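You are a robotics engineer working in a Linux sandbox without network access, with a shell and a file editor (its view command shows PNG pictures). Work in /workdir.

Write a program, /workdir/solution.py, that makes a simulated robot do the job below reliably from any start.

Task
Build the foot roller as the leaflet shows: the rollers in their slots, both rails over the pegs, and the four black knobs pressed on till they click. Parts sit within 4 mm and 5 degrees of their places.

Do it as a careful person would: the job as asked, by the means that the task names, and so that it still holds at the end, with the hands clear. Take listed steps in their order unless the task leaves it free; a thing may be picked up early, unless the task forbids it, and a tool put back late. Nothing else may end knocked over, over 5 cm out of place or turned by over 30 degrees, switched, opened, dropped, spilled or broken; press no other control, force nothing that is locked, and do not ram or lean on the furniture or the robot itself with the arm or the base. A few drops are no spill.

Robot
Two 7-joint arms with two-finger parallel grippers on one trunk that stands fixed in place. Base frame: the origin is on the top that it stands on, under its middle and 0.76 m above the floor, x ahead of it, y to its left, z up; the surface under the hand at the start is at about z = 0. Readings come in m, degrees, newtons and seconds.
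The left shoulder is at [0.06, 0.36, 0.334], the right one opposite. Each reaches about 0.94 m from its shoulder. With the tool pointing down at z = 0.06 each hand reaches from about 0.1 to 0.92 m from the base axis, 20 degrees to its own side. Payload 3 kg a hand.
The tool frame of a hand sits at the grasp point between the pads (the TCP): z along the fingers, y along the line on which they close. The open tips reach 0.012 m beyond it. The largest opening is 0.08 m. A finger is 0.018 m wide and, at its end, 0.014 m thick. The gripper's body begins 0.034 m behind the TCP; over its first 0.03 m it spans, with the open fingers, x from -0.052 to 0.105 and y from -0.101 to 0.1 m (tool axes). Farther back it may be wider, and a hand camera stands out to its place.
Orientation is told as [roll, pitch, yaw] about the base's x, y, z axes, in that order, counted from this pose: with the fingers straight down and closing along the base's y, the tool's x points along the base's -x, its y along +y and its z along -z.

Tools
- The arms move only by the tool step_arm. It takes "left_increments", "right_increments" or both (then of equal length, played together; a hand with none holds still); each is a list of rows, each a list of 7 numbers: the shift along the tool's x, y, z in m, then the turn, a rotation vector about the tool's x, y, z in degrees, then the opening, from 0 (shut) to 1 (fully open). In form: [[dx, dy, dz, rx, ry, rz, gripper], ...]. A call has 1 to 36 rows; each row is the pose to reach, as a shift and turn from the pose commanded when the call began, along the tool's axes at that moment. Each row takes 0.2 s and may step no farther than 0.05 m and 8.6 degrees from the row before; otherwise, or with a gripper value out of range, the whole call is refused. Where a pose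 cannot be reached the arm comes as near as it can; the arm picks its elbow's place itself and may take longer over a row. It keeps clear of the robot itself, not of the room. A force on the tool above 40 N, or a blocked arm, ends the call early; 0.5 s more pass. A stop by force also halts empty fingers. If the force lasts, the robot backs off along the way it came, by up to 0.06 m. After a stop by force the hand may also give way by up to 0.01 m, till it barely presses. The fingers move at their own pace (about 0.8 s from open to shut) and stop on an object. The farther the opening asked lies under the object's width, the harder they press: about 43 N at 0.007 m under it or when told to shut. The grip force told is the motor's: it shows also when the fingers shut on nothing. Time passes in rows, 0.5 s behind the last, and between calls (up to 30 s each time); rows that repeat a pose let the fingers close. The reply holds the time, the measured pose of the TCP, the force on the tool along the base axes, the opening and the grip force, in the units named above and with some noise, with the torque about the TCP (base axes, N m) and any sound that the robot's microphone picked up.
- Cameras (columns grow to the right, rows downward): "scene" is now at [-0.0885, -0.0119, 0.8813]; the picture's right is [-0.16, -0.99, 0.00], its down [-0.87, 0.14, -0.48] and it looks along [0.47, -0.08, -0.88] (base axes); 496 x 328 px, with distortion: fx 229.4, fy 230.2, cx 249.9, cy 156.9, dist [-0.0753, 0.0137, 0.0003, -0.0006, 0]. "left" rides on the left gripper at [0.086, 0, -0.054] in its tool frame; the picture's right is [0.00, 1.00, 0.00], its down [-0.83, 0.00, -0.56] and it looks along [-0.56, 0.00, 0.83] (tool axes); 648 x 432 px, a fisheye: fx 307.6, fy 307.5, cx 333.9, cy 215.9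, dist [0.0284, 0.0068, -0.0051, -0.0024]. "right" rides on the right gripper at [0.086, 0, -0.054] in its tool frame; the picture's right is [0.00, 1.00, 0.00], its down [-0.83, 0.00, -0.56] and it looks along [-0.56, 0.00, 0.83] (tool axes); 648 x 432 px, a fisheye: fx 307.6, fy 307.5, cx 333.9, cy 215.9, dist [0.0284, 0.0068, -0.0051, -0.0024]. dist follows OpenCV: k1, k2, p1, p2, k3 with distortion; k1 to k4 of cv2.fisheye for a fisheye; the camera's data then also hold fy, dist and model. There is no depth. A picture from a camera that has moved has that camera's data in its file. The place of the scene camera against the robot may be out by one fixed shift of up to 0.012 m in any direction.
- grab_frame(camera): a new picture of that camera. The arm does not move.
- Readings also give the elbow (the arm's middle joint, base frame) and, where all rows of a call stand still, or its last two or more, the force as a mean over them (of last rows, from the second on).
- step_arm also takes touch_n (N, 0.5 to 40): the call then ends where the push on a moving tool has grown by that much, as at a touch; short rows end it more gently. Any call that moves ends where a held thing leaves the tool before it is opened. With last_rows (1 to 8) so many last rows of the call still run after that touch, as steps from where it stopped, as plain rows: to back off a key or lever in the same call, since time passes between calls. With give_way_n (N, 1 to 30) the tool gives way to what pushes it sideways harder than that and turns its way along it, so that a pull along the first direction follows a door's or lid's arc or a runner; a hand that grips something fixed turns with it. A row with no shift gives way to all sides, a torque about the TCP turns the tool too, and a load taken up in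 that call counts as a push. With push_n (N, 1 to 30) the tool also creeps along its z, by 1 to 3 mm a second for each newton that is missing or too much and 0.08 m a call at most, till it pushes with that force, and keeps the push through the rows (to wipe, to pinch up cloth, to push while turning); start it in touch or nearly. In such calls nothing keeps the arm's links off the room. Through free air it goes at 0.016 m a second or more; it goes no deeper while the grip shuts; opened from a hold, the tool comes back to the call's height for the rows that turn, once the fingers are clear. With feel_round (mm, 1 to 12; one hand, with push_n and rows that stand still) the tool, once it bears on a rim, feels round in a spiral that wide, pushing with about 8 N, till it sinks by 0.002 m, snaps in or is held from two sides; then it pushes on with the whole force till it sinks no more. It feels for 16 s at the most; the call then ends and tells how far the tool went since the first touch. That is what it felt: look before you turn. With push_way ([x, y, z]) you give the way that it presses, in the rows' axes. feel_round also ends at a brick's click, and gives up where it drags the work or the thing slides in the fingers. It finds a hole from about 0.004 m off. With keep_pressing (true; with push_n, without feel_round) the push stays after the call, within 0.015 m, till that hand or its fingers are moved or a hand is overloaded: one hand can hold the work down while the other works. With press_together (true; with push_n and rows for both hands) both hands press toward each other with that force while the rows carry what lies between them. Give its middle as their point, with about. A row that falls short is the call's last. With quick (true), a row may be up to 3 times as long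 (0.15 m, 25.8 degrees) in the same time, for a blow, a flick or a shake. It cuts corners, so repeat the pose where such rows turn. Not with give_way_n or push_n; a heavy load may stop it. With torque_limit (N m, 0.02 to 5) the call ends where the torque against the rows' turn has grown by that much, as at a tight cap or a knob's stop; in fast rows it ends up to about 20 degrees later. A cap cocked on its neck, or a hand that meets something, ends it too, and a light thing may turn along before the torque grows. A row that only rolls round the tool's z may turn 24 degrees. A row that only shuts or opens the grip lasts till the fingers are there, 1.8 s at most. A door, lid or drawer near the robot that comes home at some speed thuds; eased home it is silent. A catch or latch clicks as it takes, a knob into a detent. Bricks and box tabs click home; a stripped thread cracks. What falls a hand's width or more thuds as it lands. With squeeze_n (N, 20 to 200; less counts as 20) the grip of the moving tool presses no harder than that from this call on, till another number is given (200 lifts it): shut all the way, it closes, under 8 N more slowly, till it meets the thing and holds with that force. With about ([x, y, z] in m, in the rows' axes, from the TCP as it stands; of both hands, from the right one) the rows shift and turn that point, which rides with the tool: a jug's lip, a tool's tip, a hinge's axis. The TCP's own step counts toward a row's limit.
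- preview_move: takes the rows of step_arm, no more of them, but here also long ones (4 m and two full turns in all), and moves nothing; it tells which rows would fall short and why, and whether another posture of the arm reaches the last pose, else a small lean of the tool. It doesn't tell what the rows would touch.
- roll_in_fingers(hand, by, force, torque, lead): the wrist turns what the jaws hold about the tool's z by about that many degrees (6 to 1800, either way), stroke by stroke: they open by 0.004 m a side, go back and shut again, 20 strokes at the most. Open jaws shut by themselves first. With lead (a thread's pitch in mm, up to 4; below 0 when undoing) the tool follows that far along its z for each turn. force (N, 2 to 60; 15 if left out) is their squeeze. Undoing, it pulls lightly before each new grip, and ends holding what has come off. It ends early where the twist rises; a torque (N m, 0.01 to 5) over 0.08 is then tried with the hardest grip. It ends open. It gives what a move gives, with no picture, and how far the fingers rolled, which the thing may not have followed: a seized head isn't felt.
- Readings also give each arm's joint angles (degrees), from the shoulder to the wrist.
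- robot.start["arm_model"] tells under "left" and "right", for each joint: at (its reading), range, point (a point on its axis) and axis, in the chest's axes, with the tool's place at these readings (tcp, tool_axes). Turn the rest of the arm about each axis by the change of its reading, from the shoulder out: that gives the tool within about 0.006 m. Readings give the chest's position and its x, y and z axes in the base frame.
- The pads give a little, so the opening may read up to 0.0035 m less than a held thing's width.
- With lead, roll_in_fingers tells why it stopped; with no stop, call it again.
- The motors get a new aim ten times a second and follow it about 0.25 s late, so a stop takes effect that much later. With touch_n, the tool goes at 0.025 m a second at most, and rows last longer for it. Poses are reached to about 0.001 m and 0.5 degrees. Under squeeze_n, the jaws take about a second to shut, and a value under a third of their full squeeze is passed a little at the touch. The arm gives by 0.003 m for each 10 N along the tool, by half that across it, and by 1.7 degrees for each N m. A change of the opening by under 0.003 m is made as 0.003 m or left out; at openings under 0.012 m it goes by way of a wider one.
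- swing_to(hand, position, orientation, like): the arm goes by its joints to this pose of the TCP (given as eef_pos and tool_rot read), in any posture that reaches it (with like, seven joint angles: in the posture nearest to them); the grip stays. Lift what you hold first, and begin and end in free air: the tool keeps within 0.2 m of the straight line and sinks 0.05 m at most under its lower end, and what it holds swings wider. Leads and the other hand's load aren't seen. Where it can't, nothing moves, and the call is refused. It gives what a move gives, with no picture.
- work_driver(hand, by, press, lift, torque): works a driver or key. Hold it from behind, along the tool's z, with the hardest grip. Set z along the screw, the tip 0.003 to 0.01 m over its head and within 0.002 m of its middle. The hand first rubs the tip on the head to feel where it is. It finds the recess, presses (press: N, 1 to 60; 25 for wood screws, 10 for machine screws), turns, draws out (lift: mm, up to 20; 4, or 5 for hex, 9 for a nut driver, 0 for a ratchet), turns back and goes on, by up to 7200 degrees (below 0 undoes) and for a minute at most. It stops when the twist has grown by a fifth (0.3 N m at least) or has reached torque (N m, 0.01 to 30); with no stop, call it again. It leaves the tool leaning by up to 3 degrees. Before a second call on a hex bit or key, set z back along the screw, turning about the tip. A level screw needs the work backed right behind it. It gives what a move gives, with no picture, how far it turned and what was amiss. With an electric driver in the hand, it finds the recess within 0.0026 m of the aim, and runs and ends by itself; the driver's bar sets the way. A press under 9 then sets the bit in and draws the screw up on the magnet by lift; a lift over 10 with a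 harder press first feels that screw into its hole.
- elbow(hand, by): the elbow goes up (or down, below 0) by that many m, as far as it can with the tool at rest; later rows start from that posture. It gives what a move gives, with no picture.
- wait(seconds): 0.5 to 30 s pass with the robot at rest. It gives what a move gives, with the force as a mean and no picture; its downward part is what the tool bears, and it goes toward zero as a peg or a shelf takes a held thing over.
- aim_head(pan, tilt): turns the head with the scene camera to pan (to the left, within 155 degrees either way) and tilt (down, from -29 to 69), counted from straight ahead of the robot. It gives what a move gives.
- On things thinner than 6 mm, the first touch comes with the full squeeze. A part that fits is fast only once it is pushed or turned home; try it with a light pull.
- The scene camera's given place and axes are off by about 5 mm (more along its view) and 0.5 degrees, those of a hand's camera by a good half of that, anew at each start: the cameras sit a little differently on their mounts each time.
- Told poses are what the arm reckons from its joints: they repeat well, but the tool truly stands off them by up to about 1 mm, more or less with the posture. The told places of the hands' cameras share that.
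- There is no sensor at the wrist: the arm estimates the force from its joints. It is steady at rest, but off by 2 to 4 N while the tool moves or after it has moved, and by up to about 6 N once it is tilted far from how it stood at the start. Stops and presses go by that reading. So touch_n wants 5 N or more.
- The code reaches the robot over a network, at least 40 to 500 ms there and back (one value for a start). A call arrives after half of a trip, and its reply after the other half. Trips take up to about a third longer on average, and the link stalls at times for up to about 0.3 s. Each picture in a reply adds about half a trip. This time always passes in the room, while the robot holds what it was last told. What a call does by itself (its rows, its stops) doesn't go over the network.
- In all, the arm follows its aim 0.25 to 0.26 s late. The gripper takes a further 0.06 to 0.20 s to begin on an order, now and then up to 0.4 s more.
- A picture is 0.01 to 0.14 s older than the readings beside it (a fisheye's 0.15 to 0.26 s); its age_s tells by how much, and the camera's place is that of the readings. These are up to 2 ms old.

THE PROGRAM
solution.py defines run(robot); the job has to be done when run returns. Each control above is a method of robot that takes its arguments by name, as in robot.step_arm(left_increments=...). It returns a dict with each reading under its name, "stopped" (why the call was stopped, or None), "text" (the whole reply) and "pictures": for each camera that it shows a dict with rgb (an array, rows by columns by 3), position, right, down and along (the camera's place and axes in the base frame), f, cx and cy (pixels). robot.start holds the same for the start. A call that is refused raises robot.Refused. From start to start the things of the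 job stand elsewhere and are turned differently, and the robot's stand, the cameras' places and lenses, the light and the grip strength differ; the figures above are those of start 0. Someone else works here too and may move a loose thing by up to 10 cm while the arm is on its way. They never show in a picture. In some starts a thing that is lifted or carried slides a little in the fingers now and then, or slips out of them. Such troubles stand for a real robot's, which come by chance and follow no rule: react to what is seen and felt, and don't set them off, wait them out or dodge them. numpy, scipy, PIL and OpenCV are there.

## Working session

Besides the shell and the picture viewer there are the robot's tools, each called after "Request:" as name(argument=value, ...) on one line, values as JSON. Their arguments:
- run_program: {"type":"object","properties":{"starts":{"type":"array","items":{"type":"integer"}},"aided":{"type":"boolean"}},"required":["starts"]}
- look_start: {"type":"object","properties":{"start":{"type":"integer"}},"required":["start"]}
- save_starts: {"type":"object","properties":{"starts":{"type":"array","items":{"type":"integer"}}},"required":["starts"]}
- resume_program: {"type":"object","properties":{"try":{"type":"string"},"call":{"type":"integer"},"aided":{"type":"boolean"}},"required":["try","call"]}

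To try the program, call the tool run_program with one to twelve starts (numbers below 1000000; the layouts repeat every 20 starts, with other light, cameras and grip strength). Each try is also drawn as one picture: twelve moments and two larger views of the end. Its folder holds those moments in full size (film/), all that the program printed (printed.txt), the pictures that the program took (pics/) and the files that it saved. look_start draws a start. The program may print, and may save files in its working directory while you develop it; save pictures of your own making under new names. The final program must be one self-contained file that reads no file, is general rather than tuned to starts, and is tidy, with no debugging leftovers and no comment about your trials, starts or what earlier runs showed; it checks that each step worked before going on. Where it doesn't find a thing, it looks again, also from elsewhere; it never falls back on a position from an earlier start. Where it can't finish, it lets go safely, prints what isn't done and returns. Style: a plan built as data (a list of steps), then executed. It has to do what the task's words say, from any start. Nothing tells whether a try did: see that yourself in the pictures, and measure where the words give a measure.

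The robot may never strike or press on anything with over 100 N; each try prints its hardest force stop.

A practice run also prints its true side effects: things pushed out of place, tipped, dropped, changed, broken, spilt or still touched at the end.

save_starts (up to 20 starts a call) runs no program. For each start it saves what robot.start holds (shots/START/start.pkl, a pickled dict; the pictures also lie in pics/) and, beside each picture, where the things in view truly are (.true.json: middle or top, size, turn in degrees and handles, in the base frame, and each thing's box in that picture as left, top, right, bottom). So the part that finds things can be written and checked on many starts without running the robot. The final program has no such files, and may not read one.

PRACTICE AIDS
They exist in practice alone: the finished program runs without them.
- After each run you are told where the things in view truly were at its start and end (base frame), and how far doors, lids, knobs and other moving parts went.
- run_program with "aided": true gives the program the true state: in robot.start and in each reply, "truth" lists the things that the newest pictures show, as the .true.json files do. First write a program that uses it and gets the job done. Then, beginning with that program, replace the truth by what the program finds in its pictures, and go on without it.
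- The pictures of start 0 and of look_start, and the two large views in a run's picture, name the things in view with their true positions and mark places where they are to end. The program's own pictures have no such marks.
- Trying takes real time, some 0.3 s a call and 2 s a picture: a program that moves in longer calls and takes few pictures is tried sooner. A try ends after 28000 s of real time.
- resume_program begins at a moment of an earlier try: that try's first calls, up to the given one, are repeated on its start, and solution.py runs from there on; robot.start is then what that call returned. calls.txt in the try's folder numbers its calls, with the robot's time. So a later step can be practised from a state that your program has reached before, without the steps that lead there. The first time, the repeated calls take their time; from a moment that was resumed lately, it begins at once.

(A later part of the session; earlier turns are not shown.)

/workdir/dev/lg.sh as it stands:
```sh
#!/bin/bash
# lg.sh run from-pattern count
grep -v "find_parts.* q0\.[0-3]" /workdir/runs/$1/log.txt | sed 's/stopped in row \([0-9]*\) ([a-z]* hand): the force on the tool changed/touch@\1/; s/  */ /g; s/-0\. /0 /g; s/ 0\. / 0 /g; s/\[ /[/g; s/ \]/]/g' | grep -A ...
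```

Request:
run_program(starts=[44,45,47,48,49,50,52,53,54,55,57,58], aided=true)

```text
start 44: the program ran to its end; ended at 430 s after 322 calls; force stops 2, the hardest at 40 N; side effects: none; picture: runs/011_start44/film.png
truly, at the start (base frame, m): foot roller frame middle [0.404, -0.084, 0.034], turned -88.0 degrees; ribbed roller middle [0.356, 0.151, 0.021], turned -7.0 degrees; knobbly roller middle [0.263, 0.163, 0.021], turned -7.0 degrees; beaded roller middle [0.309, 0.157, 0.021], turned -7.0 degrees; beaded roller middle [0.449, 0.138, 0.021], turned -7.0 degrees; knobbly roller middle [0.497, 0.132, 0.021], turned 173.0 degrees; ribbed roller middle [0.404, 0.144, 0.021], turned 173.0 degrees; keeper rail middle [0.392, -0.252, 0.021], turned -88.0 degrees; keeper rail middle [0.394, -0.306, 0.021], turned -88.0 degrees; press knob middle [0.307, -0.373, 0.014], turned -88.0 degrees; press knob middle [0.367, -0.37, 0.014], turned -88.0 degrees; press knob middle [0.427, -0.368, 0.014], turned -88.0 degrees; press knob middle [0.487, -0.365, 0.014], turned -88.0 degrees; table box left latch middle [0.337, -0.477, 0.119], turned to 148.0 degrees (shut 0.0, open 150.0); foot roller leaflet middle [0.718, -0.099, 0.133], turned -85.0 degrees; right foot roller parts tray middle [0.394, -0.309, 0.008], turned -88.0 degrees
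truly, at the end (base frame, m): foot roller frame middle [0.403, -0.086, 0.034], turned -88.0 degrees; ribbed roller middle [0.293, -0.089, 0.038], turned 1.0 degrees; knobbly roller middle [0.338, -0.088, 0.038], turned -178.0 degrees; beaded roller middle [0.381, -0.085, 0.038], turned 1.0 degrees; beaded roller middle [0.425, -0.085, 0.038], turned 2.0 degrees; knobbly roller middle [0.469, -0.084, 0.038], turned 2.0 degrees; ribbed roller middle [0.512, -0.083, 0.038], turned -178.0 degrees; keeper rail middle [0.405, -0.157, 0.049], turned -88.0 degrees; keeper rail middle [0.402, -0.014, 0.049], turned -88.0 degrees; press knob middle [0.317, -0.16, 0.065], turned -175.0 degrees; press knob middle [0.313, -0.016, 0.065], turned 5.0 degrees; press knob middle [0.493, -0.155, 0.065], turned 5.0 degrees; press knob middle [0.489, -0.011, 0.065], turned 5.0 degrees; table box left latch middle [0.337, -0.477, 0.119], turned to 148.0 degrees (shut 0.0, open 150.0)
truly, parts that move: table box left latch turns from 0 (shut) to 150 (open) degrees: 148 at the start, 148 to 148 on the way, 148 at the end; table box carry handle turns from 0 (shut) to 92 (open) degrees: -0 at the start, -0 to -0 on the way, -0 at the end
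lower False knob [ 0.7  0.8 12.7] 
end t 429.6 views 82

start 45: the program ran to its end; ended at 443 s after 339 calls; force stops 0; side effects: none; picture: runs/011_start45/film.png
truly, at the start (base frame, m): foot roller frame middle [0.324, -0.036, 0.034], turned -85.0 degrees; ribbed roller middle [0.322, 0.194, 0.021], turned 7.0 degrees; knobbly roller middle [0.229, 0.183, 0.021], turned 7.0 degrees; beaded roller middle [0.276, 0.189, 0.021], turned 7.0 degrees; beaded roller middle [0.416, 0.205, 0.021], turned 7.0 degrees; knobbly roller middle [0.464, 0.211, 0.021], turned -173.0 degrees; ribbed roller middle [0.371, 0.2, 0.021], turned -173.0 degrees; keeper rail middle [0.329, -0.201, 0.021], turned -91.0 degrees; keeper rail middle [0.328, -0.255, 0.021], turned -91.0 degrees; press knob middle [0.236, -0.316, 0.014], turned -91.0 degrees; press knob middle [0.296, -0.317, 0.014], turned -91.0 degrees; press knob middle [0.356, -0.319, 0.014], turned -91.0 degrees; press knob middle [0.416, -0.32, 0.014], turned -91.0 degrees; foot roller leaflet middle [0.638, 0.008, 0.133], turned -88.0 degrees; table box left latch middle [0.287, -0.427, 0.119], turned to 148.0 degrees (shut 0.0, open 150.0); right foot roller parts tray middle [0.328, -0.258, 0.008], turned -91.0 degrees
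truly, at the end (base frame, m): foot roller frame middle [0.323, -0.035, 0.034], turned -85.0 degrees; ribbed roller middle [0.213, -0.045, 0.038], turned 5.0 degrees; knobbly roller middle [0.388, -0.03, 0.038], turned 5.0 degrees; beaded roller middle [0.301, -0.038, 0.038], turned 5.0 degrees; beaded roller middle [0.344, -0.034, 0.038], turned 5.0 degrees; knobbly roller middle [0.258, -0.041, 0.038], turned -175.0 degrees; ribbed roller middle [0.432, -0.026, 0.038], turned -175.0 degrees; keeper rail middle [0.317, 0.036, 0.049], turned -85.0 degrees; keeper rail middle [0.328, -0.106, 0.049], turned -85.0 degrees; press knob middle [0.241, -0.114, 0.065], turned -147.0 degrees; press knob middle [0.229, 0.029, 0.065], turned -177.0 degrees; press knob middle [0.416, -0.099, 0.065], turned -5.0 degrees; press knob middle [0.404, 0.044, 0.065], turned 4.0 degrees
truly, parts that move: table box left latch turns from 0 (shut) to 150 (open) degrees: 148 at the start, 148 to 148 on the way, 148 at the end; table box carry handle turns from 0 (shut) to 92 (open) degrees: -0 at the start, -0 to -0 on the way, -0 at the end
the knobbly roller at -66, +0 mm on the frame: the right hand did not get to its goal: stopped in row 6 (right hand): the force on the tool changed by as much as was asked; the commanded pose now lies 
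end t 442.5 views 86

start 47: the program ran to its end; ended at 503 s after 352 calls; force stops 0; side effects: none; picture: runs/011_start47/film.png
truly, at the start (base frame, m): foot roller frame middle [0.267, -0.047, 0.034], turned -88.0 degrees; ribbed roller middle [0.254, 0.182, 0.021], turned 8.0 degrees; knobbly roller middle [0.161, 0.169, 0.021], turned 8.0 degrees; beaded roller middle [0.207, 0.176, 0.021], turned 8.0 degrees; beaded roller middle [0.347, 0.195, 0.021], turned 8.0 degrees; knobbly roller middle [0.395, 0.202, 0.021], turned -172.0 degrees; ribbed roller middle [0.302, 0.189, 0.021], turned -172.0 degrees; keeper rail middle [0.299, -0.199, 0.021], turned -91.0 degrees; keeper rail middle [0.298, -0.253, 0.021], turned -91.0 degrees; press knob middle [0.207, -0.315, 0.014], turned -91.0 degrees; press knob middle [0.267, -0.316, 0.014], turned -91.0 degrees; press knob middle [0.327, -0.317, 0.014], turned -91.0 degrees; press knob middle [0.387, -0.318, 0.014], turned -91.0 degrees; foot roller leaflet middle [0.596, -0.069, 0.133], turned -92.0 degrees; table box left latch middle [0.237, -0.427, 0.119], turned to 148.0 degrees (shut 0.0, open 150.0); right foot roller parts tray middle [0.298, -0.256, 0.008], turned -91.0 degrees
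truly, at the end (base frame, m): foot roller frame middle [0.264, -0.046, 0.034], turned -88.0 degrees; ribbed roller middle [0.155, -0.051, 0.038], turned 2.0 degrees; knobbly roller middle [0.33, -0.044, 0.038], turned 2.0 degrees; beaded roller middle [0.243, -0.048, 0.038], turned 2.0 degrees; beaded roller middle [0.286, -0.046, 0.038], turned 2.0 degrees; knobbly roller middle [0.198, -0.049, 0.038], turned -178.0 degrees; ribbed roller middle [0.375, -0.042, 0.038], turned -178.0 degrees; keeper rail middle [0.261, 0.026, 0.049], turned -88.0 degrees; keeper rail middle [0.267, -0.118, 0.049], turned -88.0 degrees; press knob middle [0.179, -0.121, 0.065], turned -150.0 degrees; press knob middle [0.174, 0.023, 0.065], turned -179.0 degrees; press knob middle [0.355, -0.114, 0.065], turned -179.0 degrees; press knob middle [0.349, 0.03, 0.065], turned 0.0 degrees
truly, parts that move: table box left latch turns from 0 (shut) to 150 (open) degrees: 148 at the start, 148 to 148 on the way, 148 at the end; table box carry handle turns from 0 (shut) to 92 (open) degrees: -0 at the start, -0 to -0 on the way, -0 at the end
the knobbly roller at -66, +0 mm on the frame: the right hand did not get to its goal: stopped in row 5 (right hand): the force on the tool changed by as much as was asked; the commanded pose now lies
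lower False knob [-0.6  0.3 11.7]
lower False knob [-0.2  0.4 12.2] 
end t 503.0 views 88

start 48: the program ran to its end; ended at 467 s after 317 calls; force stops 0; side effects: none; picture: runs/011_start48/film.png
truly, at the start (base frame, m): foot roller frame middle [0.315, -0.047, 0.034], turned -87.0 degrees; ribbed roller middle [0.333, 0.19, 0.021], turned 0.0 degrees; knobbly roller middle [0.239, 0.189, 0.021], turned 0.0 degrees; beaded roller middle [0.286, 0.19, 0.021], turned 0.0 degrees; beaded roller middle [0.427, 0.19, 0.021], turned 0.0 degrees; knobbly roller middle [0.475, 0.19, 0.021], turned -180.0 degrees; ribbed roller middle [0.381, 0.19, 0.021], turned -180.0 degrees; keeper rail middle [0.34, -0.196, 0.021], turned -90.0 degrees; keeper rail middle [0.34, -0.25, 0.021], turned -90.0 degrees; press knob middle [0.25, -0.313, 0.014], turned -90.0 degrees; press knob middle [0.31, -0.313, 0.014], turned -90.0 degrees; press knob middle [0.37, -0.313, 0.014], turned -90.0 degrees; press knob middle [0.43, -0.313, 0.014], turned -90.0 degrees; left foot roller parts tray middle [0.357, 0.19, 0.013], turned -90.0 degrees; table box left latch middle [0.287, -0.427, 0.119], turned to 148.0 degrees (shut 0.0, open 150.0); foot roller leaflet middle [0.652, -0.071, 0.133], turned -88.0 degrees
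truly, at the end (base frame, m): foot roller frame middle [0.313, -0.046, 0.034], turned -87.0 degrees; ribbed roller middle [0.203, -0.053, 0.038], turned 3.0 degrees; knobbly roller middle [0.247, -0.05, 0.038], turned -177.0 degrees; beaded roller middle [0.292, -0.048, 0.038], turned 3.0 degrees; beaded roller middle [0.336, -0.046, 0.038], turned 3.0 degrees; knobbly roller middle [0.379, -0.042, 0.038], turned 3.0 degrees; ribbed roller middle [0.423, -0.041, 0.038], turned -177.0 degrees; keeper rail middle [0.31, 0.026, 0.049], turned -87.0 degrees; keeper rail middle [0.318, -0.118, 0.049], turned -87.0 degrees; press knob middle [0.229, -0.123, 0.065], turned -159.0 degrees; press knob middle [0.221, 0.021, 0.065], turned -177.0 degrees; press knob middle [0.405, -0.113, 0.065], turned -177.0 degrees; press knob middle [0.397, 0.031, 0.065], turned -177.0 degrees
truly, parts that move: table box left latch turns from 0 (shut) to 150 (open) degrees: 148 at the start, 148 to 148 on the way, 148 at the end; table box carry handle turns from 0 (shut) to 92 (open) degrees: -0 at the start, -0 to -0 on the way, -0 at the end
 
end t 466.5 views 80

start 49: the program ran to its end; ended at 459 s after 320 calls; force stops 0; side effects: none; picture: runs/011_start49/film.png
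truly, at the start (base frame, m): foot roller frame middle [0.368, -0.016, 0.034], turned -90.0 degrees; ribbed roller middle [0.321, 0.202, 0.021], turned -4.0 degrees; knobbly roller middle [0.227, 0.208, 0.021], turned -4.0 degrees; beaded roller middle [0.274, 0.205, 0.021], turned -4.0 degrees; beaded roller middle [0.415, 0.196, 0.021], turned -4.0 degrees; knobbly roller middle [0.464, 0.192, 0.021], turned 176.0 degrees; ribbed roller middle [0.37, 0.199, 0.021], turned 176.0 degrees; keeper rail middle [0.34, -0.196, 0.021], turned -90.0 degrees; keeper rail middle [0.34, -0.25, 0.021], turned -90.0 degrees; press knob middle [0.25, -0.313, 0.014], turned -90.0 degrees; press knob middle [0.31, -0.313, 0.014], turned -90.0 degrees; press knob middle [0.37, -0.313, 0.014], turned -90.0 degrees; press knob middle [0.43, -0.313, 0.014], turned -90.0 degrees; table box left latch middle [0.287, -0.427, 0.119], turned to 148.0 degrees (shut 0.0, open 150.0); foot roller leaflet middle [0.656, -0.04, 0.133], turned -83.0 degrees; table box carry handle middle [0.537, -0.59, 0.018], turned to -0.0 degrees (shut 0.0, open 92.0)
truly, at the end (base frame, m): foot roller frame middle [0.367, -0.014, 0.034], turned -90.0 degrees; ribbed roller middle [0.257, -0.014, 0.038], turned 0.0 degrees; knobbly roller middle [0.301, -0.014, 0.038], turned 0.0 degrees; beaded roller middle [0.346, -0.015, 0.038], turned 0.0 degrees; beaded roller middle [0.39, -0.015, 0.038], turned 0.0 degrees; knobbly roller middle [0.433, -0.014, 0.038], turned 0.0 degrees; ribbed roller middle [0.477, -0.014, 0.038], turned -180.0 degrees; keeper rail middle [0.368, -0.086, 0.049], turned -90.0 degrees; keeper rail middle [0.368, 0.058, 0.049], turned -90.0 degrees; press knob middle [0.279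, -0.086, 0.065], turned -164.0 degrees; press knob middle [0.279, 0.058, 0.065], turned -179.0 degrees; press knob middle [0.455, -0.086, 0.065], turned 0.0 degrees; press knob middle [0.455, 0.058, 0.065], turned 0.0 degrees
truly, parts that move: table box left latch turns from 0 (shut) to 150 (open) degrees: 148 at the start, 148 to 148 on the way, 148 at the end; table box carry handle turns from 0 (shut) to 92 (open) degrees: -0 at the start, -0 to -0 on the way, -0 at the end
lower False knob [ 0.4 -0.  11.3] 
end t 458.6 views 82

start 50: the program ran to its end; ended at 604 s after 331 calls; force stops 0; side effects: none; picture: runs/011_start50/film.png
truly, at the start (base frame, m): foot roller frame middle [0.331, -0.045, 0.034], turned -86.0 degrees; ribbed roller middle [0.298, 0.205, 0.021], turned -7.0 degrees; knobbly roller middle [0.205, 0.217, 0.021], turned -7.0 degrees; beaded roller middle [0.251, 0.211, 0.021], turned -7.0 degrees; beaded roller middle [0.391, 0.193, 0.021], turned -7.0 degrees; knobbly roller middle [0.439, 0.186, 0.021], turned 173.0 degrees; ribbed roller middle [0.346, 0.199, 0.021], turned 173.0 degrees; keeper rail middle [0.34, -0.196, 0.021], turned -90.0 degrees; keeper rail middle [0.34, -0.25, 0.021], turned -90.0 degrees; press knob middle [0.25, -0.313, 0.014], turned -90.0 degrees; press knob middle [0.31, -0.313, 0.014], turned -90.0 degrees; press knob middle [0.37, -0.313, 0.014], turned -90.0 degrees; press knob middle [0.43, -0.313, 0.014], turned -90.0 degrees; foot roller leaflet middle [0.62, -0.055, 0.133], turned -89.0 degrees; table box left latch middle [0.287, -0.427, 0.119], turned to 148.0 degrees (shut 0.0, open 150.0); right foot roller parts tray middle [0.34, -0.253, 0.008], turned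 -90.0 degrees
truly, at the end (base frame, m): foot roller frame middle [0.329, -0.045, 0.034], turned -86.0 degrees; ribbed roller middle [0.219, -0.054, 0.038], turned 4.0 degrees; knobbly roller middle [0.264, -0.049, 0.038], turned -176.0 degrees; beaded roller middle [0.307, -0.046, 0.038], turned -176.0 degrees; beaded roller middle [0.351, -0.042, 0.038], turned 4.0 degrees; knobbly roller middle [0.395, -0.04, 0.038], turned 4.0 degrees; ribbed roller middle [0.439, -0.038, 0.038], turned -176.0 degrees; keeper rail middle [0.334, -0.117, 0.049], turned -86.0 degrees; keeper rail middle [0.323, 0.026, 0.049], turned -86.0 degrees; press knob middle [0.246, -0.123, 0.065], turned -158.0 degrees; press knob middle [0.236, 0.021, 0.065], turned -175.0 degrees; press knob middle [0.422, -0.11, 0.065], turned 5.0 degrees; press knob middle [0.411, 0.033, 0.065], turned 5.0 degrees
truly, parts that move: table box left latch turns from 0 (shut) to 150 (open) degrees: 148 at the start, 148 to 148 on the way, 148 at the end; table box carry handle turns from 0 (shut) to 92 (open) degrees: -0 at the start, -0 to -0 on the way, -0 at the end
lower False knob [ 0.3  0.1 11.3]
lower False knob [ 0.3 -0.1 11.1] 
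end t 603.5 views 86

start 52: the program ran to its end; ended at 444 s after 343 calls; force stops 0; side effects: none; picture: runs/011_start52/film.png
truly, at the start (base frame, m): foot roller frame middle [0.315, -0.028, 0.034], turned -100.0 degrees; ribbed roller middle [0.326, 0.21, 0.021], turned 0.0 degrees; knobbly roller middle [0.232, 0.21, 0.021], turned 0.0 degrees; beaded roller middle [0.279, 0.21, 0.021], turned 0.0 degrees; beaded roller middle [0.42, 0.21, 0.021], turned 0.0 degrees; knobbly roller middle [0.468, 0.21, 0.021], turned 180.0 degrees; ribbed roller middle [0.374, 0.21, 0.021], turned 180.0 degrees; keeper rail middle [0.34, -0.196, 0.021], turned -90.0 degrees; keeper rail middle [0.34, -0.25, 0.021], turned -90.0 degrees; press knob middle [0.25, -0.313, 0.014], turned -90.0 degrees; press knob middle [0.31, -0.313, 0.014], turned -90.0 degrees; press knob middle [0.37, -0.313, 0.014], turned -90.0 degrees; press knob middle [0.43, -0.313, 0.014], turned -90.0 degrees; foot roller leaflet middle [0.655, -0.083, 0.133], turned -94.0 degrees; left foot roller parts tray middle [0.35, 0.21, 0.013], turned -90.0 degrees; tee shirt middle [0.486, 0.46, 0.022], its own corners (two of the hem, then the upper outer ends) [[0.741, 0.346, 0.003], [0.74, 0.509, 0.009], [0.396, 0.555, 0.035], [0.385, 0.353, 0.046]], the middle of its top edge [0.265, 0.464, 0.008], 34% lying open
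truly, at the end (base frame, m): foot roller frame middle [0.312, -0.027, 0.034], turned -100.0 degrees; ribbed roller middle [0.203, -0.009, 0.038], turned -10.0 degrees; knobbly roller middle [0.247, -0.016, 0.038], turned 170.0 degrees; beaded roller middle [0.291, -0.024, 0.038], turned -10.0 degrees; beaded roller middle [0.333, -0.031, 0.038], turned -10.0 degrees; knobbly roller middle [0.376, -0.039, 0.038], turned -10.0 degrees; ribbed roller middle [0.42, -0.046, 0.038], turned 170.0 degrees; keeper rail middle [0.299, -0.098, 0.049], turned -100.0 degrees; keeper rail middle [0.325, 0.043, 0.049], turned -100.0 degrees; press knob middle [0.212, -0.083, 0.065], turned 6.0 degrees; press knob middle [0.238, 0.059, 0.065], turned -10.0 degrees; press knob middle [0.386, -0.113, 0.065], turned -10.0 degrees; press knob middle [0.411, 0.028, 0.065], turned -10.0 degrees
truly, parts that move: table box left latch turns from 0 (shut) to 150 (open) degrees: 148 at the start, 148 to 148 on the way, 148 at the end; table box carry handle turns from 0 (shut) to 92 (open) degrees: -0 at the start, -0 to -0 on the way, -0 at the end
calibrating the left camera: the pictures of the frame disagree
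calibrating the left camera: the pictures of the frame disagree 
end t 444.3 views 92

start 53: the program ran to its end; ended at 421 s after 333 calls; force stops 0; side effects: none; picture: runs/011_start53/film.png
truly, at the start (base frame, m): foot roller frame middle [0.347, -0.041, 0.034], turned -93.0 degrees; ribbed roller middle [0.316, 0.178, 0.021], turned -5.0 degrees; knobbly roller middle [0.223, 0.187, 0.021], turned -5.0 degrees; beaded roller middle [0.27, 0.183, 0.021], turned -5.0 degrees; beaded roller middle [0.41, 0.17, 0.021], turned -5.0 degrees; knobbly roller middle [0.458, 0.165, 0.021], turned 175.0 degrees; ribbed roller middle [0.365, 0.174, 0.021], turned 175.0 degrees; keeper rail middle [0.324, -0.199, 0.021], turned -87.0 degrees; keeper rail middle [0.327, -0.253, 0.021], turned -87.0 degrees; press knob middle [0.24, -0.32, 0.014], turned -87.0 degrees; press knob middle [0.3, -0.317, 0.014], turned -87.0 degrees; press knob middle [0.36, -0.315, 0.014], turned -87.0 degrees; press knob middle [0.42, -0.312, 0.014], turned -87.0 degrees; table box left latch middle [0.287, -0.427, 0.119], turned to 148.0 degrees (shut 0.0, open 150.0); foot roller leaflet middle [0.649, -0.019, 0.133], turned -81.0 degrees; right foot roller parts tray middle [0.327, -0.256, 0.008], turned -87.0 degrees
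truly, at the end (base frame, m): foot roller frame middle [0.347, -0.041, 0.034], turned -93.0 degrees; ribbed roller middle [0.237, -0.037, 0.038], turned -3.0 degrees; knobbly roller middle [0.414, -0.046, 0.038], turned -3.0 degrees; beaded roller middle [0.326, -0.04, 0.038], turned -3.0 degrees; beaded roller middle [0.37, -0.043, 0.038], turned -3.0 degrees; knobbly roller middle [0.282, -0.039, 0.038], turned 177.0 degrees; ribbed roller middle [0.457, -0.048, 0.038], turned 176.0 degrees; keeper rail middle [0.344, -0.113, 0.049], turned -93.0 degrees; keeper rail middle [0.351, 0.03, 0.049], turned -93.0 degrees; press knob middle [0.256, -0.109, 0.065], turned 30.0 degrees; press knob middle [0.264, 0.035, 0.065], turned 0.0 degrees; press knob middle [0.431, -0.118, 0.065], turned 0.0 degrees; press knob middle [0.439, 0.026, 0.065], turned 1.0 degrees
truly, parts that move: table box left latch turns from 0 (shut) to 150 (open) degrees: 148 at the start, 148 to 148 on the way, 148 at the end; table box carry handle turns from 0 (shut) to 92 (open) degrees: -0 at the start, -0 to -0 on the way, -0 at the end
the knobbly roller at -66, +0 mm on the frame: the right hand did not get to its goal: stopped in row 6 (right hand): the force on the tool changed by as much as was asked; the commanded pose now lies 
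end t 421.4 views 84

start 54: the program ran to its end; ended at 696 s after 455 calls; force stops 0; side effects: none; picture: runs/011_start54/film.png
truly, at the start (base frame, m): foot roller frame middle [0.265, -0.04, 0.034], turned -90.0 degrees; ribbed roller middle [0.277, 0.166, 0.021], turned 2.0 degrees; knobbly roller middle [0.183, 0.163, 0.021], turned 2.0 degrees; beaded roller middle [0.23, 0.164, 0.021], turned 2.0 degrees; beaded roller middle [0.371, 0.17, 0.021], turned 2.0 degrees; knobbly roller middle [0.42, 0.172, 0.021], turned -178.0 degrees; ribbed roller middle [0.326, 0.168, 0.021], turned -178.0 degrees; keeper rail middle [0.295, -0.201, 0.021], turned -87.0 degrees; keeper rail middle [0.297, -0.255, 0.021], turned -87.0 degrees; press knob middle [0.211, -0.322, 0.014], turned -87.0 degrees; press knob middle [0.271, -0.319, 0.014], turned -87.0 degrees; press knob middle [0.331, -0.316, 0.014], turned -87.0 degrees; press knob middle [0.39, -0.313, 0.014], turned -87.0 degrees; foot roller leaflet middle [0.592, -0.06, 0.133], turned -89.0 degrees; table box left latch middle [0.237, -0.427, 0.119], turned to 148.0 degrees (shut 0.0, open 150.0); table box carry handle middle [0.487, -0.59, 0.018], turned to -0.0 degrees (shut 0.0, open 92.0)
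truly, at the end (base frame, m): foot roller frame middle [0.263, -0.04, 0.034], turned -91.0 degrees; ribbed roller middle [0.153, -0.039, 0.038], turned 0.0 degrees; knobbly roller middle [0.328, -0.04, 0.038], turned -1.0 degrees; beaded roller middle [0.241, -0.04, 0.038], turned 179.0 degrees; beaded roller middle [0.284, -0.041, 0.038], turned 0.0 degrees; knobbly roller middle [0.197, -0.039, 0.038], turned 179.0 degrees; ribbed roller middle [0.373, -0.041, 0.038], turned 180.0 degrees; keeper rail middle [0.263, -0.112, 0.049], turned -91.0 degrees; keeper rail middle [0.263, 0.031, 0.049], turned -90.0 degrees; press knob middle [0.174, -0.111, 0.065], turned 48.0 degrees; press knob middle [0.175, 0.033, 0.065], turned 27.0 degrees; press knob middle [0.35, -0.113, 0.065], turned 27.0 degrees; press knob middle [0.389, -0.313, 0.014], turned -70.0 degrees
truly, parts that move: table box left latch turns from 0 (shut) to 150 (open) degrees: 148 at the start, 148 to 148 on the way, 148 at the end; table box carry handle turns from 0 (shut) to 92 (open) degrees: -0 at the start, -0 to -0 on the way, -0 at the end
the knobbly roller at -66, +0 mm on the frame: the right hand did not get to its goal: stopped in row 6 (right hand): the force on the tool changed by as much as was asked; the commanded pose now lies
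lower False knob [ 0.3 -0.1 11.9]
lower False knob [-0.1  0.2 11.1]
the knob at +88, +72 mm on the frame: the knob does not go into its seat
lower False knob [-0.   0.3 11.2]
lower False knob [ 0.1 -0.1 11.2]
the knob at +88, +72 mm on the frame: the knob does not go into its seat
lower False knob [ 0.1  0.3 11.4]
lower False knob [ 0.  -0.2 12.6]
the knob at +88, +72 mm on the frame: the knob does not go into its seat
lower False knob [ 0.3  0.3 11.6]
lower False knob [ 1.4 -0.1 13. ]
the knob at +88, +72 mm on the frame: the knob does not go into its seat
not done: the knob at +88, +72 mm on the frame
not done: inspecting the foot roller 
end t 695.8 views 108

start 55: the program ran to its end; ended at 554 s after 353 calls; force stops 1, the hardest at 40 N; side effects: none; picture: runs/011_start55/film.png
truly, at the start (base frame, m): foot roller frame middle [0.361, -0.069, 0.034], turned -93.0 degrees; ribbed roller middle [0.368, 0.163, 0.021], turned -1.0 degrees; knobbly roller middle [0.274, 0.165, 0.021], turned -1.0 degrees; beaded roller middle [0.321, 0.164, 0.021], turned -1.0 degrees; beaded roller middle [0.462, 0.162, 0.021], turned -1.0 degrees; knobbly roller middle [0.511, 0.161, 0.021], turned 179.0 degrees; ribbed roller middle [0.417, 0.162, 0.021], turned 179.0 degrees; keeper rail middle [0.35, -0.24, 0.021], turned -86.0 degrees; keeper rail middle [0.355, -0.294, 0.021], turned -86.0 degrees; press knob middle [0.27, -0.363, 0.014], turned -86.0 degrees; press knob middle [0.329, -0.359, 0.014], turned -86.0 degrees; press knob middle [0.389, -0.354, 0.014], turned -86.0 degrees; press knob middle [0.449, -0.35, 0.014], turned -86.0 degrees; table box left latch middle [0.337, -0.477, 0.119], turned to 148.0 degrees (shut 0.0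, open 150.0); foot roller leaflet middle [0.683, -0.071, 0.133], turned -91.0 degrees; right foot roller parts tray middle [0.355, -0.297, 0.008], turned -86.0 degrees
truly, at the end (base frame, m): foot roller frame middle [0.361, -0.069, 0.034], turned -93.0 degrees; ribbed roller middle [0.251, -0.064, 0.038], turned -3.0 degrees; knobbly roller middle [0.296, -0.067, 0.038], turned 177.0 degrees; beaded roller middle [0.34, -0.069, 0.038], turned 177.0 degrees; beaded roller middle [0.384, -0.07, 0.038], turned -3.0 degrees; knobbly roller middle [0.427, -0.073, 0.038], turned -3.0 degrees; ribbed roller middle [0.472, -0.076, 0.038], turned 177.0 degrees; keeper rail middle [0.358, -0.141, 0.049], turned -93.0 degrees; keeper rail middle [0.357, -0.294, 0.021], turned -85.0 degrees; press knob middle [0.27, -0.363, 0.014], turned -86.0 degrees; press knob middle [0.329, -0.359, 0.014], turned -86.0 degrees; press knob middle [0.389, -0.354, 0.014], turned -86.0 degrees; press knob middle [0.449, -0.35, 0.014], turned -86.0 degrees; table box left latch middle [0.337, -0.477, 0.119], turned to 148.0 degrees (shut 0.0, open 150.0)
truly, parts that move: table box left latch turns from 0 (shut) to 150 (open) degrees: 148 at the start, 148 to 148 on the way, 148 at the end
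the rail at +0, +72 mm on the frame: the frame does not stay in sight
the rail at +0, +72 mm on the frame: the frame does not stay in sight
the rail at +0, +72 mm on the frame: the frame does not stay in sight
the rail at +0, +72 mm on the frame: the frame does not stay in sight
not done: the rail at +0, +72 mm on the frame
not done: the knob at -88, -72 mm on the frame
not done: the knob at -88, +72 mm on the frame
not done: the knob at +88, -72 mm on the frame
not done: the knob at +88, +72 mm on the frame
not done: inspecting the foot roller 
end t 553.9 views 103

start 57: the program ran to its end; ended at 585 s after 458 calls; force stops 0; side effects: none; picture: runs/011_start57/film.png
truly, at the start (base frame, m): foot roller frame middle [0.407, -0.092, 0.034], turned -89.0 degrees; ribbed roller middle [0.357, 0.13, 0.021], turned -1.0 degrees; knobbly roller middle [0.263, 0.131, 0.021], turned -1.0 degrees; beaded roller middle [0.31, 0.131, 0.021], turned -1.0 degrees; beaded roller middle [0.451, 0.129, 0.021], turned -1.0 degrees; knobbly roller middle [0.499, 0.128, 0.021], turned 179.0 degrees; ribbed roller middle [0.405, 0.129, 0.021], turned 179.0 degrees; keeper rail middle [0.348, -0.25, 0.021], turned -93.0 degrees; keeper rail middle [0.345, -0.304, 0.021], turned -93.0 degrees; press knob middle [0.252, -0.362, 0.014], turned -93.0 degrees; press knob middle [0.312, -0.365, 0.014], turned -93.0 degrees; press knob middle [0.372, -0.369, 0.014], turned -93.0 degrees; press knob middle [0.432, -0.372, 0.014], turned -93.0 degrees; table box left latch middle [0.337, -0.477, 0.119], turned to 148.0 degrees (shut 0.0, open 150.0); foot roller leaflet middle [0.677, -0.062, 0.133], turned -92.0 degrees; storage box middle [0.34, -0.65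, 0.08], turned -89.0 degrees
truly, at the end (base frame, m): foot roller frame middle [0.404, -0.092, 0.034], turned -90.0 degrees; ribbed roller middle [0.294, -0.094, 0.038], turned 0.0 degrees; knobbly roller middle [0.338, -0.093, 0.038], turned -180.0 degrees; beaded roller middle [0.382, -0.093, 0.038], turned 0.0 degrees; beaded roller middle [0.426, -0.092, 0.038], turned 0.0 degrees; knobbly roller middle [0.47, -0.091, 0.038], turned 0.0 degrees; ribbed roller middle [0.513, -0.092, 0.038], turned -180.0 degrees; keeper rail middle [0.403, -0.02, 0.049], turned -89.0 degrees; keeper rail middle [0.404, -0.164, 0.049], turned -90.0 degrees; press knob middle [0.316, -0.164, 0.065], turned -155.0 degrees; press knob middle [0.315, -0.02, 0.065], turned 177.0 degrees; press knob middle [0.492, -0.163, 0.065], turned -2.0 degrees; press knob middle [0.432, -0.373, 0.014], turned -94.0 degrees; table box left latch middle [0.337, -0.477, 0.119], turned to 148.0 degrees (shut 0.0, open 150.0)
truly, parts that move: table box left latch turns from 0 (shut) to 150 (open) degrees: 148 at the start, 148 to 148 on the way, 148 at the end; table box carry handle turns from 0 (shut) to 92 (open) degrees: -0 at the start, -0 to -0 on the way, -0 at the end
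the knob at +88, +72 mm on the frame: the frame does not stay in sight
the knob at +88, +72 mm on the frame: the frame does not stay in sight
the knob at +88, +72 mm on the frame: the frame does not stay in sight
the knob at +88, +72 mm on the frame: the frame does not stay in sight
not done: the knob at +88, +72 mm on the frame
not done: inspecting the foot roller 
end t 585.4 views 124

start 58: the program ran to its end; ended at 554 s after 326 calls; force stops 0; side effects: none; picture: runs/011_start58/film.png
truly, at the start (base frame, m): foot roller frame middle [0.319, -0.035, 0.034], turned -97.0 degrees; ribbed roller middle [0.322, 0.199, 0.021], turned 6.0 degrees; knobbly roller middle [0.229, 0.189, 0.021], turned 6.0 degrees; beaded roller middle [0.275, 0.194, 0.021], turned 6.0 degrees; beaded roller middle [0.416, 0.208, 0.021], turned 6.0 degrees; knobbly roller middle [0.464, 0.213, 0.021], turned -174.0 degrees; ribbed roller middle [0.371, 0.204, 0.021], turned -174.0 degrees; keeper rail middle [0.353, -0.197, 0.021], turned -90.0 degrees; keeper rail middle [0.354, -0.251, 0.021], turned -90.0 degrees; press knob middle [0.264, -0.315, 0.014], turned -90.0 degrees; press knob middle [0.324, -0.314, 0.014], turned -90.0 degrees; press knob middle [0.384, -0.314, 0.014], turned -90.0 degrees; press knob middle [0.444, -0.313, 0.014], turned -90.0 degrees; foot roller leaflet middle [0.665, 0.015, 0.133], turned -87.0 degrees; table box left latch middle [0.287, -0.427, 0.119], turned to 148.0 degrees (shut 0.0, open 150.0); table box carry handle middle [0.537, -0.59, 0.018], turned to -0.0 degrees (shut 0.0, open 92.0)
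truly, at the end (base frame, m): foot roller frame middle [0.318, -0.036, 0.034], turned -97.0 degrees; ribbed roller middle [0.209, -0.022, 0.038], turned -7.0 degrees; knobbly roller middle [0.252, -0.029, 0.038], turned 173.0 degrees; beaded roller middle [0.296, -0.034, 0.038], turned -7.0 degrees; beaded roller middle [0.34, -0.039, 0.038], turned -7.0 degrees; knobbly roller middle [0.383, -0.044, 0.038], turned -7.0 degrees; ribbed roller middle [0.427, -0.049, 0.038], turned 173.0 degrees; keeper rail middle [0.309, -0.108, 0.049], turned -97.0 degrees; keeper rail middle [0.327, 0.035, 0.049], turned -97.0 degrees; press knob middle [0.222, -0.097, 0.065], turned 16.0 degrees; press knob middle [0.239, 0.046, 0.065], turned 175.0 degrees; press knob middle [0.397, -0.117, 0.065], turned -6.0 degrees; press knob middle [0.413, 0.026, 0.065], turned 15.0 degrees
truly, parts that move: table box left latch turns from 0 (shut) to 150 (open) degrees: 148 at the start, 148 to 148 on the way, 148 at the end; table box carry handle turns from 0 (shut) to 92 (open) degrees: -0 at the start, -0 to -0 on the way, -0 at the end
lower False knob [ 0.2 -0.4 11.5] 
end t 554.1 views 86
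```

```bash
cd /workdir/dev; ./lg.sh 011_start54 "STEP the knob at -88, -72" 62 190 | grep -v "find_parts\|sharpen"
```

```text
STEP the knob at -88, -72 mm on the frame t 360.7
 v66 spot_frame frame q0.90 at [262.1 -40.1 1.2] h-0.3 d [-3.8 -3.1 1.2] [0. 0 0.] err [-0.9 -0.1 1.2] -0.3
 v66 spot_parts knob q0.32 at [682.2 -42.7 27.] h-0.0 d [-9.8 -8.7 12.7] [0 0 -0.] err [292.2 270.3 13.] 0.0
 v66 spot_parts knob q1.00 at [210.8 -323.1 11.8] h-0.0 d [1.8 -7.1 -2.5] [0 0 -0.] err [-0.2 -1.1 -2.2] 0.0
 v66 spot_parts knob q1.00 at [271. -320.1 11.7] h0.0 d [2. -4.1 -2.6] [0 0 0.] err [0 -1.1 -2.3] 0.0
 v66 spot_parts knob q1.00 at [391.1 -313.9 12.3] h0.0 d [5.1 -3.9 -2.] [0 0 0.] err [1.1 -0.9 -1.7] 0.0
 v66 spot_parts knob q1.00 at [331.3 -317.4 11.4] h0.0 d [2.3 -4.4 -2.9] [0 0 0.] err [0.3 -1.4 -2.6] 0.0
 v66 spot_parts knob q0.37 at [332.8 406.4 13.3] h0.0 d [6.8 -6.6 -1.] [0 0 0.] err [-57.2 719.4 -0.7] 0.0
 v66 spot_parts knob q0.16 at [216.4 98.3 16.6] h-0.0 d [1.4 6.3 2.3] [0 0 -0.] err [5.4 420.3 2.6] 0.0
 grip left h-135 lean 14 seat h-0 [24.8, -20.3, 34.4, 136.8, 13.0, 60.6, 51.1]
 t379 l at [209.8 -322.8 133.7] off [-1. 0.3 -1.3] F [-0.1, 1.8, -1.0] op 36.7 
 t386 l {'touch_n': 10} at [210.3 -322.6 21.4] off [-0.2 -0.5 0] F [1.4, 3.0, 1.2] op 36.7 
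 t388 l at [210.3 -322.4 21.4] off [0. 0.2 0] F [0.0, 2.9, 1.0] op 18.2 
 v69 measure_grip knob q1.00 at [173.2 -112.4 104.2] h-0.1 d [0.2 -0.2 0.5] [0 0 -0.] err [0.2 -0.4 0.2] 0.0
 v69 track_frame frame q0.87 at [262.2 -40. 0.3] h-0.1 d [0. 0.1 0.3] [0. 0.1 0.2] err [-0.8 0 0.3] -0.1
 v70 measure_grip knob q0.93 at [175.4 -111.7 86.1] h-0.4 d [-0.1 0 0] [0 0 -0.] err [0.4 -0.7 0.1] 0.0
 v70 track_frame frame q0.80 at [262.1 -39.7 -0.1] h-0.1 d [0 0.3 -0.1] [0.1 0.1 0] err [-0.9 0.3 -0.1] -0.1
 t402 l {'touch_n': 8} at [174.4 -112.1 72.8] off [0.7 -0.6 5.9] F [1.7, 0.8, -1.8] op 18.2 touch@8 
 t404 l {'touch_n': 28} at [174.1 -111.2 71.] off [-0.3 0.9 15.1] F [-0.4, 2.7, -0.2] op 18.2 touch@7 heard: snap
 lower True knob [-0.3 0.5 -0.9]
 t406 l at [174. -111.1 71.] off [-0.1 0.1 0] F [1.4, 0.4, -1.8] op 36.0 
STEP the knob at -88, +72 mm on the frame t 408.1
 grip left h-90 lean 0 seat h-0 [54.8, 10.2, 22.6, 140.4, -34.4, 31.8, 106.9]
 t420 l {'touch_n': 10} at [270. -318.3 22.8] off [-0.3 0 0.4] F [0.0, 2.3, -1.3] op 36.0 
 t422 l at [270.1 -318.2 22.8] off [0.1 0.1 0] F [0.1, 2.3, -1.3] op 18.2 
 v73 measure_grip knob q1.00 at [174.8 32.3 102.8] h-0.1 d [0 0. -0.2] [0. 0 0.] err [-1.2 0.3 -0.2] 0.0
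 v73 track_frame frame q0.84 at [262.3 -39.7 0.2] h-0.3 d [0.1 0.4 0.2] [0.2 0 -0.2] err [0.3 0.3 0.2] -0.3
 v74 measure_grip knob q0.96 at [173.7 33. 85.8] h-0.1 d [-0.1 0 -0.1] [0 0 0.] err [-0.3 0 -0.2] 0.0
 v74 track_frame frame q0.69 at [262.6 -39.9 0.3] h-0.2 d [0.3 -0.3 0.3] [0.2 -0.1 0] err [0.6 0.1 0.3] -0.2
 t435 l {'touch_n': 8} at [174.2 32.2 73.3] off [-0.4 0.2 5.3] F [0.0, 4.7, -4.4] op 17.8 touch@8 heard: snap
 t437 l {'touch_n': 28} at [174.2 32.8 72.3] off [0 0.6 15.3] F [-0.6, 2.6, -4.0] op 17.8 touch@4 
 lower True knob [-0.2 0.3 -0.7]
 t439 l at [174.5 32. 72.9] off [0.3 -0.8 0.6] F [0.3, 2.1, -2.6] op 35.7 
STEP the knob at +88, -72 mm on the frame t 440.7
 grip left h-90 lean 0 seat h-0 [-52.2, 19.1, 114.1, 163.7, -37.5, 29.5, 96.2]
 t445 l at [332.2 -317.1 133.] off [0.9 0.3 -2.] F [-1.1, 3.5, -1.3] op 35.7 
 t451 l {'touch_n': 10} at [330.1 -315.4 22.6] off [0 0 0.4] F [0.1, 1.0, 1.1] op 35.7 
 t453 l at [330.2 -315.4 22.7] off [0.1 0 0.1] F [0.1, 0.9, 1.2] op 18.2 
 v77 measure_grip knob q0.96 at [349.9 -112.2 102.6] h-0.5 d [0 -0.1 0] [0 0 0.] err [-1.1 -0.2 0.6] 0.0
 v77 track_frame frame q0.85 at [262. -40. 0.6] h-0.3 d [-0.3 -0.4 0.6] [-0.1 -0.1 0] err [0 0 0.6] -0.3
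 v78 measure_grip knob q0.88 at [349.8 -112.6 86.1] h-0.4 d [0 -0.1 0] [0 0 0.] err [-1.2 -0.6 0.1] 0.0
 v78 track_frame frame q0.88 at [261.9 -40.3 0.5] h-0.2 d [-0.1 -0.3 0.5] [0 0.1 0.1] err [-0.1 -0.3 0.5] -0.2
 t466 l {'touch_n': 8} at [349.4 -112.5 74.3] off [0.4 -0.1 6.] F [0.5, 4.1, -0.6] op 17.8 touch@9 
 t469 l {'touch_n': 28} at [348.9 -112.6 72.6] off [-0.5 -0.1 15.3] F [1.5, 4.0, -2.3] op 17.8 touch@7 heard: snap
 lower True knob [-0.7 -0.4 -0.7]
 t471 l at [349.9 -112.5 72.5] off [1. 0.1 -0.1] F [1.2, 2.5, -1.8] op 35.7 
STEP the knob at +88, +72 mm on the frame t 472.6
 grip left h-90 lean 0 seat h-0 [11.1, 26.9, 47.1, 125.3, -31.7, 39.5, 80.2]
 t483 l {'touch_n': 10} at [390.4 -312.4 21.5] off [0.4 0.4 -0.1] F [-1.9, 1.8, -0.8] op 35.7 
 t485 l at [390.6 -312.3 21.5] off [0.2 0.1 0] F [-1.8, 1.8, -0.8] op 18.2 
 v81 measure_grip knob q0.98 at [349.9 31.7 103.1] h-0.8 d [-0.3 0 0.2] [0 0. -0.] err [-0.1 -0.3 0.1] 0.0
 v81 track_frame frame q0.81 at [262.6 -40. 0.1] h-0.3 d [0.6 0 0.1] [0.1 0 0] err [0.6 0 0.1] -0.3
 v82 measure_grip knob q0.96 at [350.3 31.7 86.] h-0.2 d [-0.1 0 0.1] [0 0. -0.] err [-0.7 -0.3 0] 0.0
 v82 track_frame frame q0.84 at [262. -40.4 0.1] h-0.2 d [-0.6 -0.4 0.1] [0.1 0 0.1] err [0 -0.4 0.1] -0.2
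 t497 l {'touch_n': 8} at [351.1 31.1 83.8] off [0.1 -0.8 16.9] F [-0.3, 1.4, -0.1] op 17.8 touch@4 
```

```bash
cd /workdir/dev; ./lg.sh 011_start55 "STEP the rail at +0, +72" 20 170 | grep -v "find_parts\|sharpen"; ./lg.sh 011_start57 "STEP the knob at +88, +72" 18 170 | grep -v "find_parts\|sharpen"; for r in 45 47 53 54; do ./lg.sh 011_start$r "STEP the knobbly" 10 170 | grep "sharpen\|touch"; done
```

```text
STEP the rail at +0, +72 mm on the frame t 312.6
 grip left h5 lean 0 seat h-0 [-75.6, -31.6, 133.7, 118.7, 33.7, 43.0, 34.0]
 t322 l {'touch_n': 10} at [354.9 -294.7 29.9] off [0.1 -0.4 0.1] F [-1.0, -0.9, 0.5] op 34.1 
 t324 l at [354.9 -294.6 29.8] off [0 0.1 -0.1] F [-1.1, -1.0, 0.7] op 17.0 
 v58 measure_grip rail q0.87 at [365.1 32.7 98.9] h-2.5 d [-0.3 -0.1 0.2] [0. 0.2 0] err [0.1 -0.3 0.9] 0.5
 v58 track_frame frame q0.76 at [363.2 -69.9 0.9] h-2.3 d [1.9 0 0.9] [-0.1 -0.1 0.2] err [2.2 -0.9 0.9] 0.7
 v59 measure_grip rail q0.77 at [366.7 1.8 80.7] h-2.3 d [0 0 0.1] [0. 0 0.] err [0.7 -0.2 0.7] 0.7
 v59 track_frame frame q0.71 at [365.7 -71.5 0.4] h-2.7 d [2.6 -1.5 0.4] [0 0 -0.5] err [4.7 -2.5 0.4] 0.3
 v60 measure_grip rail q0.76 at [366.6 32. 98.3] h-2.3 d [0 0 -0.] [0 0 0.] err [0.6 0 1.3] 0.7
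 v60 track_frame frame q0.85 at [363.4 -69.9 0.9] h-2.3 d [0.3 0 0.9] [-0.2 -0.2 0] err [2.4 -0.9 0.9] 0.7
 v61 measure_grip rail q0.76 at [366.1 2.2 80.2] h-2.3 d [-0.1 0 0.1] [0. 0 0.] err [0.1 -0.8 1.2] 0.7
 v61 track_frame frame q0.68 at [366.6 -71.5 0.2] h-2.8 d [3.2 -1.5 0.2] [0 0 -0.5] err [5.6 -2.5 0.2] 0.2
 v62 measure_grip rail q0.85 at [368.1 32.5 97.9] h-2.3 d [0.4 0 -0.1] [0 -0.1 0] err [0.1 -0.5 0.9] 0.7
 v62 track_frame frame q0.79 at [363.7 -70. 0.7] h-2.0 d [0.3 -0.1 0.7] [-0.1 -0.1 0.3] err [2.7 -1. 0.7] 1.0
 v63 measure_grip rail q0.77 at [365.5 1.5 80.7] h-1.9 d [-0.4 0 0.1] [0 0.1 0] err [0.5 -0.5 0.7] 0.1
 v63 track_frame frame q0.65 at [366.3 -71.7 0.2] h-2.7 d [2.7 -1.6 0.2] [0 0.1 -0.7] err [5.3 -2.7 0.2] 0.3
 v64 measure_grip rail q0.95 at [367.5 32. 97.9] h-1.9 d [0.5 0 -0.1] [0 -0.1 0] err [0.5 0 0.9] 0.1
 v64 track_frame frame q0.79 at [363.7 -70.2 0.9] h-2.0 d [0 -0.1 0.9] [-0.1 -0.1 0] err [2.7 -1.2 0.9] 1.0
 v65 measure_grip rail q0.77 at [365.4 2.5 80.] h-1.9 d [-0.5 0 0.2] [0 0.1 0] err [0.4 -0.5 1.] 0.1
STEP the knob at +88, +72 mm on the frame t 391.5
 grip right h-90 lean 0 seat h-0 [-88.6, -19.9, 116.1, 140.8, 33.0, 34.8, 0.1]
 t400 r {'touch_n': 10} at [431.1 -371.3 21.8] off [-0.2 0.2 -0.3] F [1.3, 0.3, 0.7] op 36.3 
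 t402 r at [431.1 -371.2 21.9] off [0. 0.1 0.1] F [1.8, 0.1, 0.8] op 18.4 
 t407 r at [492.3 -20.2 133.6] off [1.9 -0.2 -1.4] F [0.2, 0.5, -0.5] op 18.4 
 v79 measure_grip knob q0.87 at [490. -20.1 104.5] h0.4 d [-0.1 -0.1 0.2] [0 0. -0.] err [0 -0.1 0.5] 0.0
 v79 track_frame frame q0.80 at [404.3 -92.1 0.7] h0.6 d [0.9 0.6 0.7] [0 -0.1 0] err [0.3 -0.1 0.7] 0.6
 v80 measure_grip knob q0.97 at [491.8 -19.2 86.1] h0.4 d [-0.2 0 0.1] [0 0. -0.] err [-0.2 -0.2 0.1] 0.0
 v80 track_frame frame q0.70 at [410.7 -92.3 0.5] h0.8 d [6.4 -0.3 0.5] [-0.1 -0.1 0.3] err [6.7 -0.3 0.5] 0.8
 v81 measure_grip knob q0.92 at [491. -18.8 103.3] h0.9 d [-0.1 0 0.1] [0 0. -0.] err [-1. -0.8 0.3] 0.0
 v81 track_frame frame q0.77 at [404.2 -92.2 0.5] h0.4 d [-0.1 -0.2 0.5] [0 -0.1 -0.2] err [0.2 -0.2 0.5] 0.4
 v82 measure_grip knob q0.97 at [492. -20.1 86.3] h0.4 d [-0.1 0 0.] [0. 0 0.] err [0 -0.1 0.3] 0.0
 v82 track_frame frame q0.75 at [411.1 -92.4 0.4] h0.8 d [6.9 -0.2 0.4] [-0.1 -0.1 0.4] err [7.1 -0.4 0.4] 0.8
 v83 measure_grip knob q0.92 at [491.3 -19.6 103.6] h0.4 d [0.1 0 0] [0. 0 0.] err [-0.7 -0.6 0.6] 0.0
 v83 track_frame frame q0.75 at [405. -92.3 1.1] h0.6 d [0.8 -0.1 1.1] [0 -0.1 0.1] err [1. -0.3 1.1] 0.6
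 v84 measure_grip knob q0.98 at [491.7 -19.5 86.8] h0.4 d [-0.1 0 0] [0. 0 0.] err [-1.3 -0.5 0.8] 0.0
 v84 track_frame frame q0.75 at [410.7 -92.1 0.8] h0.8 d [5.7 0.2 0.8] [-0.1 -0.1 0.2] err [6.7 -0.1 0.8] 0.8
 v25 sharpen knobbly roller q0.77 at [228.9 183.7 20.2] h97.1 d [-1.2 -1.2 -0.1] [0 -0.1 0.1] err [-0.1 0.7 -0.8] 0.1
 v26 sharpen knobbly roller q0.59 at [229. 183.5 20.2] h97.0 d [-0.2 -0.2 0] [0 -0.1 0] err [0 0.5 -0.8] 0.0
 t128 r {'touch_n': 10} at [228.7 183.2 26.] off [-0.3 -0.3 1.8] F [-0.5, -0.6, 1.8] op 34.7 touch@6 
the knobbly roller at -66, +0 mm on the frame: the right hand did not get to its goal: touch@6 by as much as was asked; the commanded pose now lies on the row's line, as 
 v25 sharpen knobbly roller q0.70 at [160.7 169.4 20.6] h97.9 d [-0.8 0 -0.3] [0 0.1 0] err [-0.3 0.4 -0.4] -0.1
 v26 sharpen knobbly roller q0.59 at [160.7 169.2 20.7] h97.8 d [-0.2 0 0] [0 -0.2 -0.1] err [-0.3 0.2 -0.3] -0.2
 t138 r {'touch_n': 10} at [160.4 169.1 26.] off [-0.3 -0.1 1.3] F [-1.1, 0.1, 1.5] op 34.6 touch@5 
the knobbly roller at -66, +0 mm on the frame: the right hand did not get to its goal: touch@5 by as much as was asked; the commanded pose now lies on the row's line, as 
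 v25 sharpen knobbly roller q0.90 at [223. 187.9 19.4] h84.4 d [-2.4 -0.7 1.6] [0 -0.4 -0.2] err [0 0.9 -1.6] -0.6
 v26 sharpen knobbly roller q0.79 at [222.6 187.3 19.7] h84.3 d [-0.6 0.3 0.3] [0 -0.2 0] err [-0.4 0.3 -1.3] -0.7
 t122 r {'touch_n': 10} at [222.8 187.4 26.2] off [0.2 0.2 2.5] F [-0.5, -0.3, 3.2] op 34.8 touch@6 
 v25 sharpen knobbly roller q0.72 at [183.8 163. 20.6] h92.3 d [0.3 -0.6 -0.4] [0 0.1 0] err [0.8 0 -0.4] 0.3
 v26 sharpen knobbly roller q0.63 at [183.8 162.9 20.7] h92.3 d [0 0.1 0.1] [0 0 -0.] err [0.8 -0.1 -0.3] 0.3
 t146 r {'touch_n': 10} at [184.3 162.7 26.1] off [0.5 -0.2 1.4] F [-1.7, -1.9, 2.1] op 34.7 touch@6 
the knobbly roller at -66, +0 mm on the frame: the right hand did not get to its goal: touch@6 by as much as was asked; the commanded pose now lies on the row's line, as 
```

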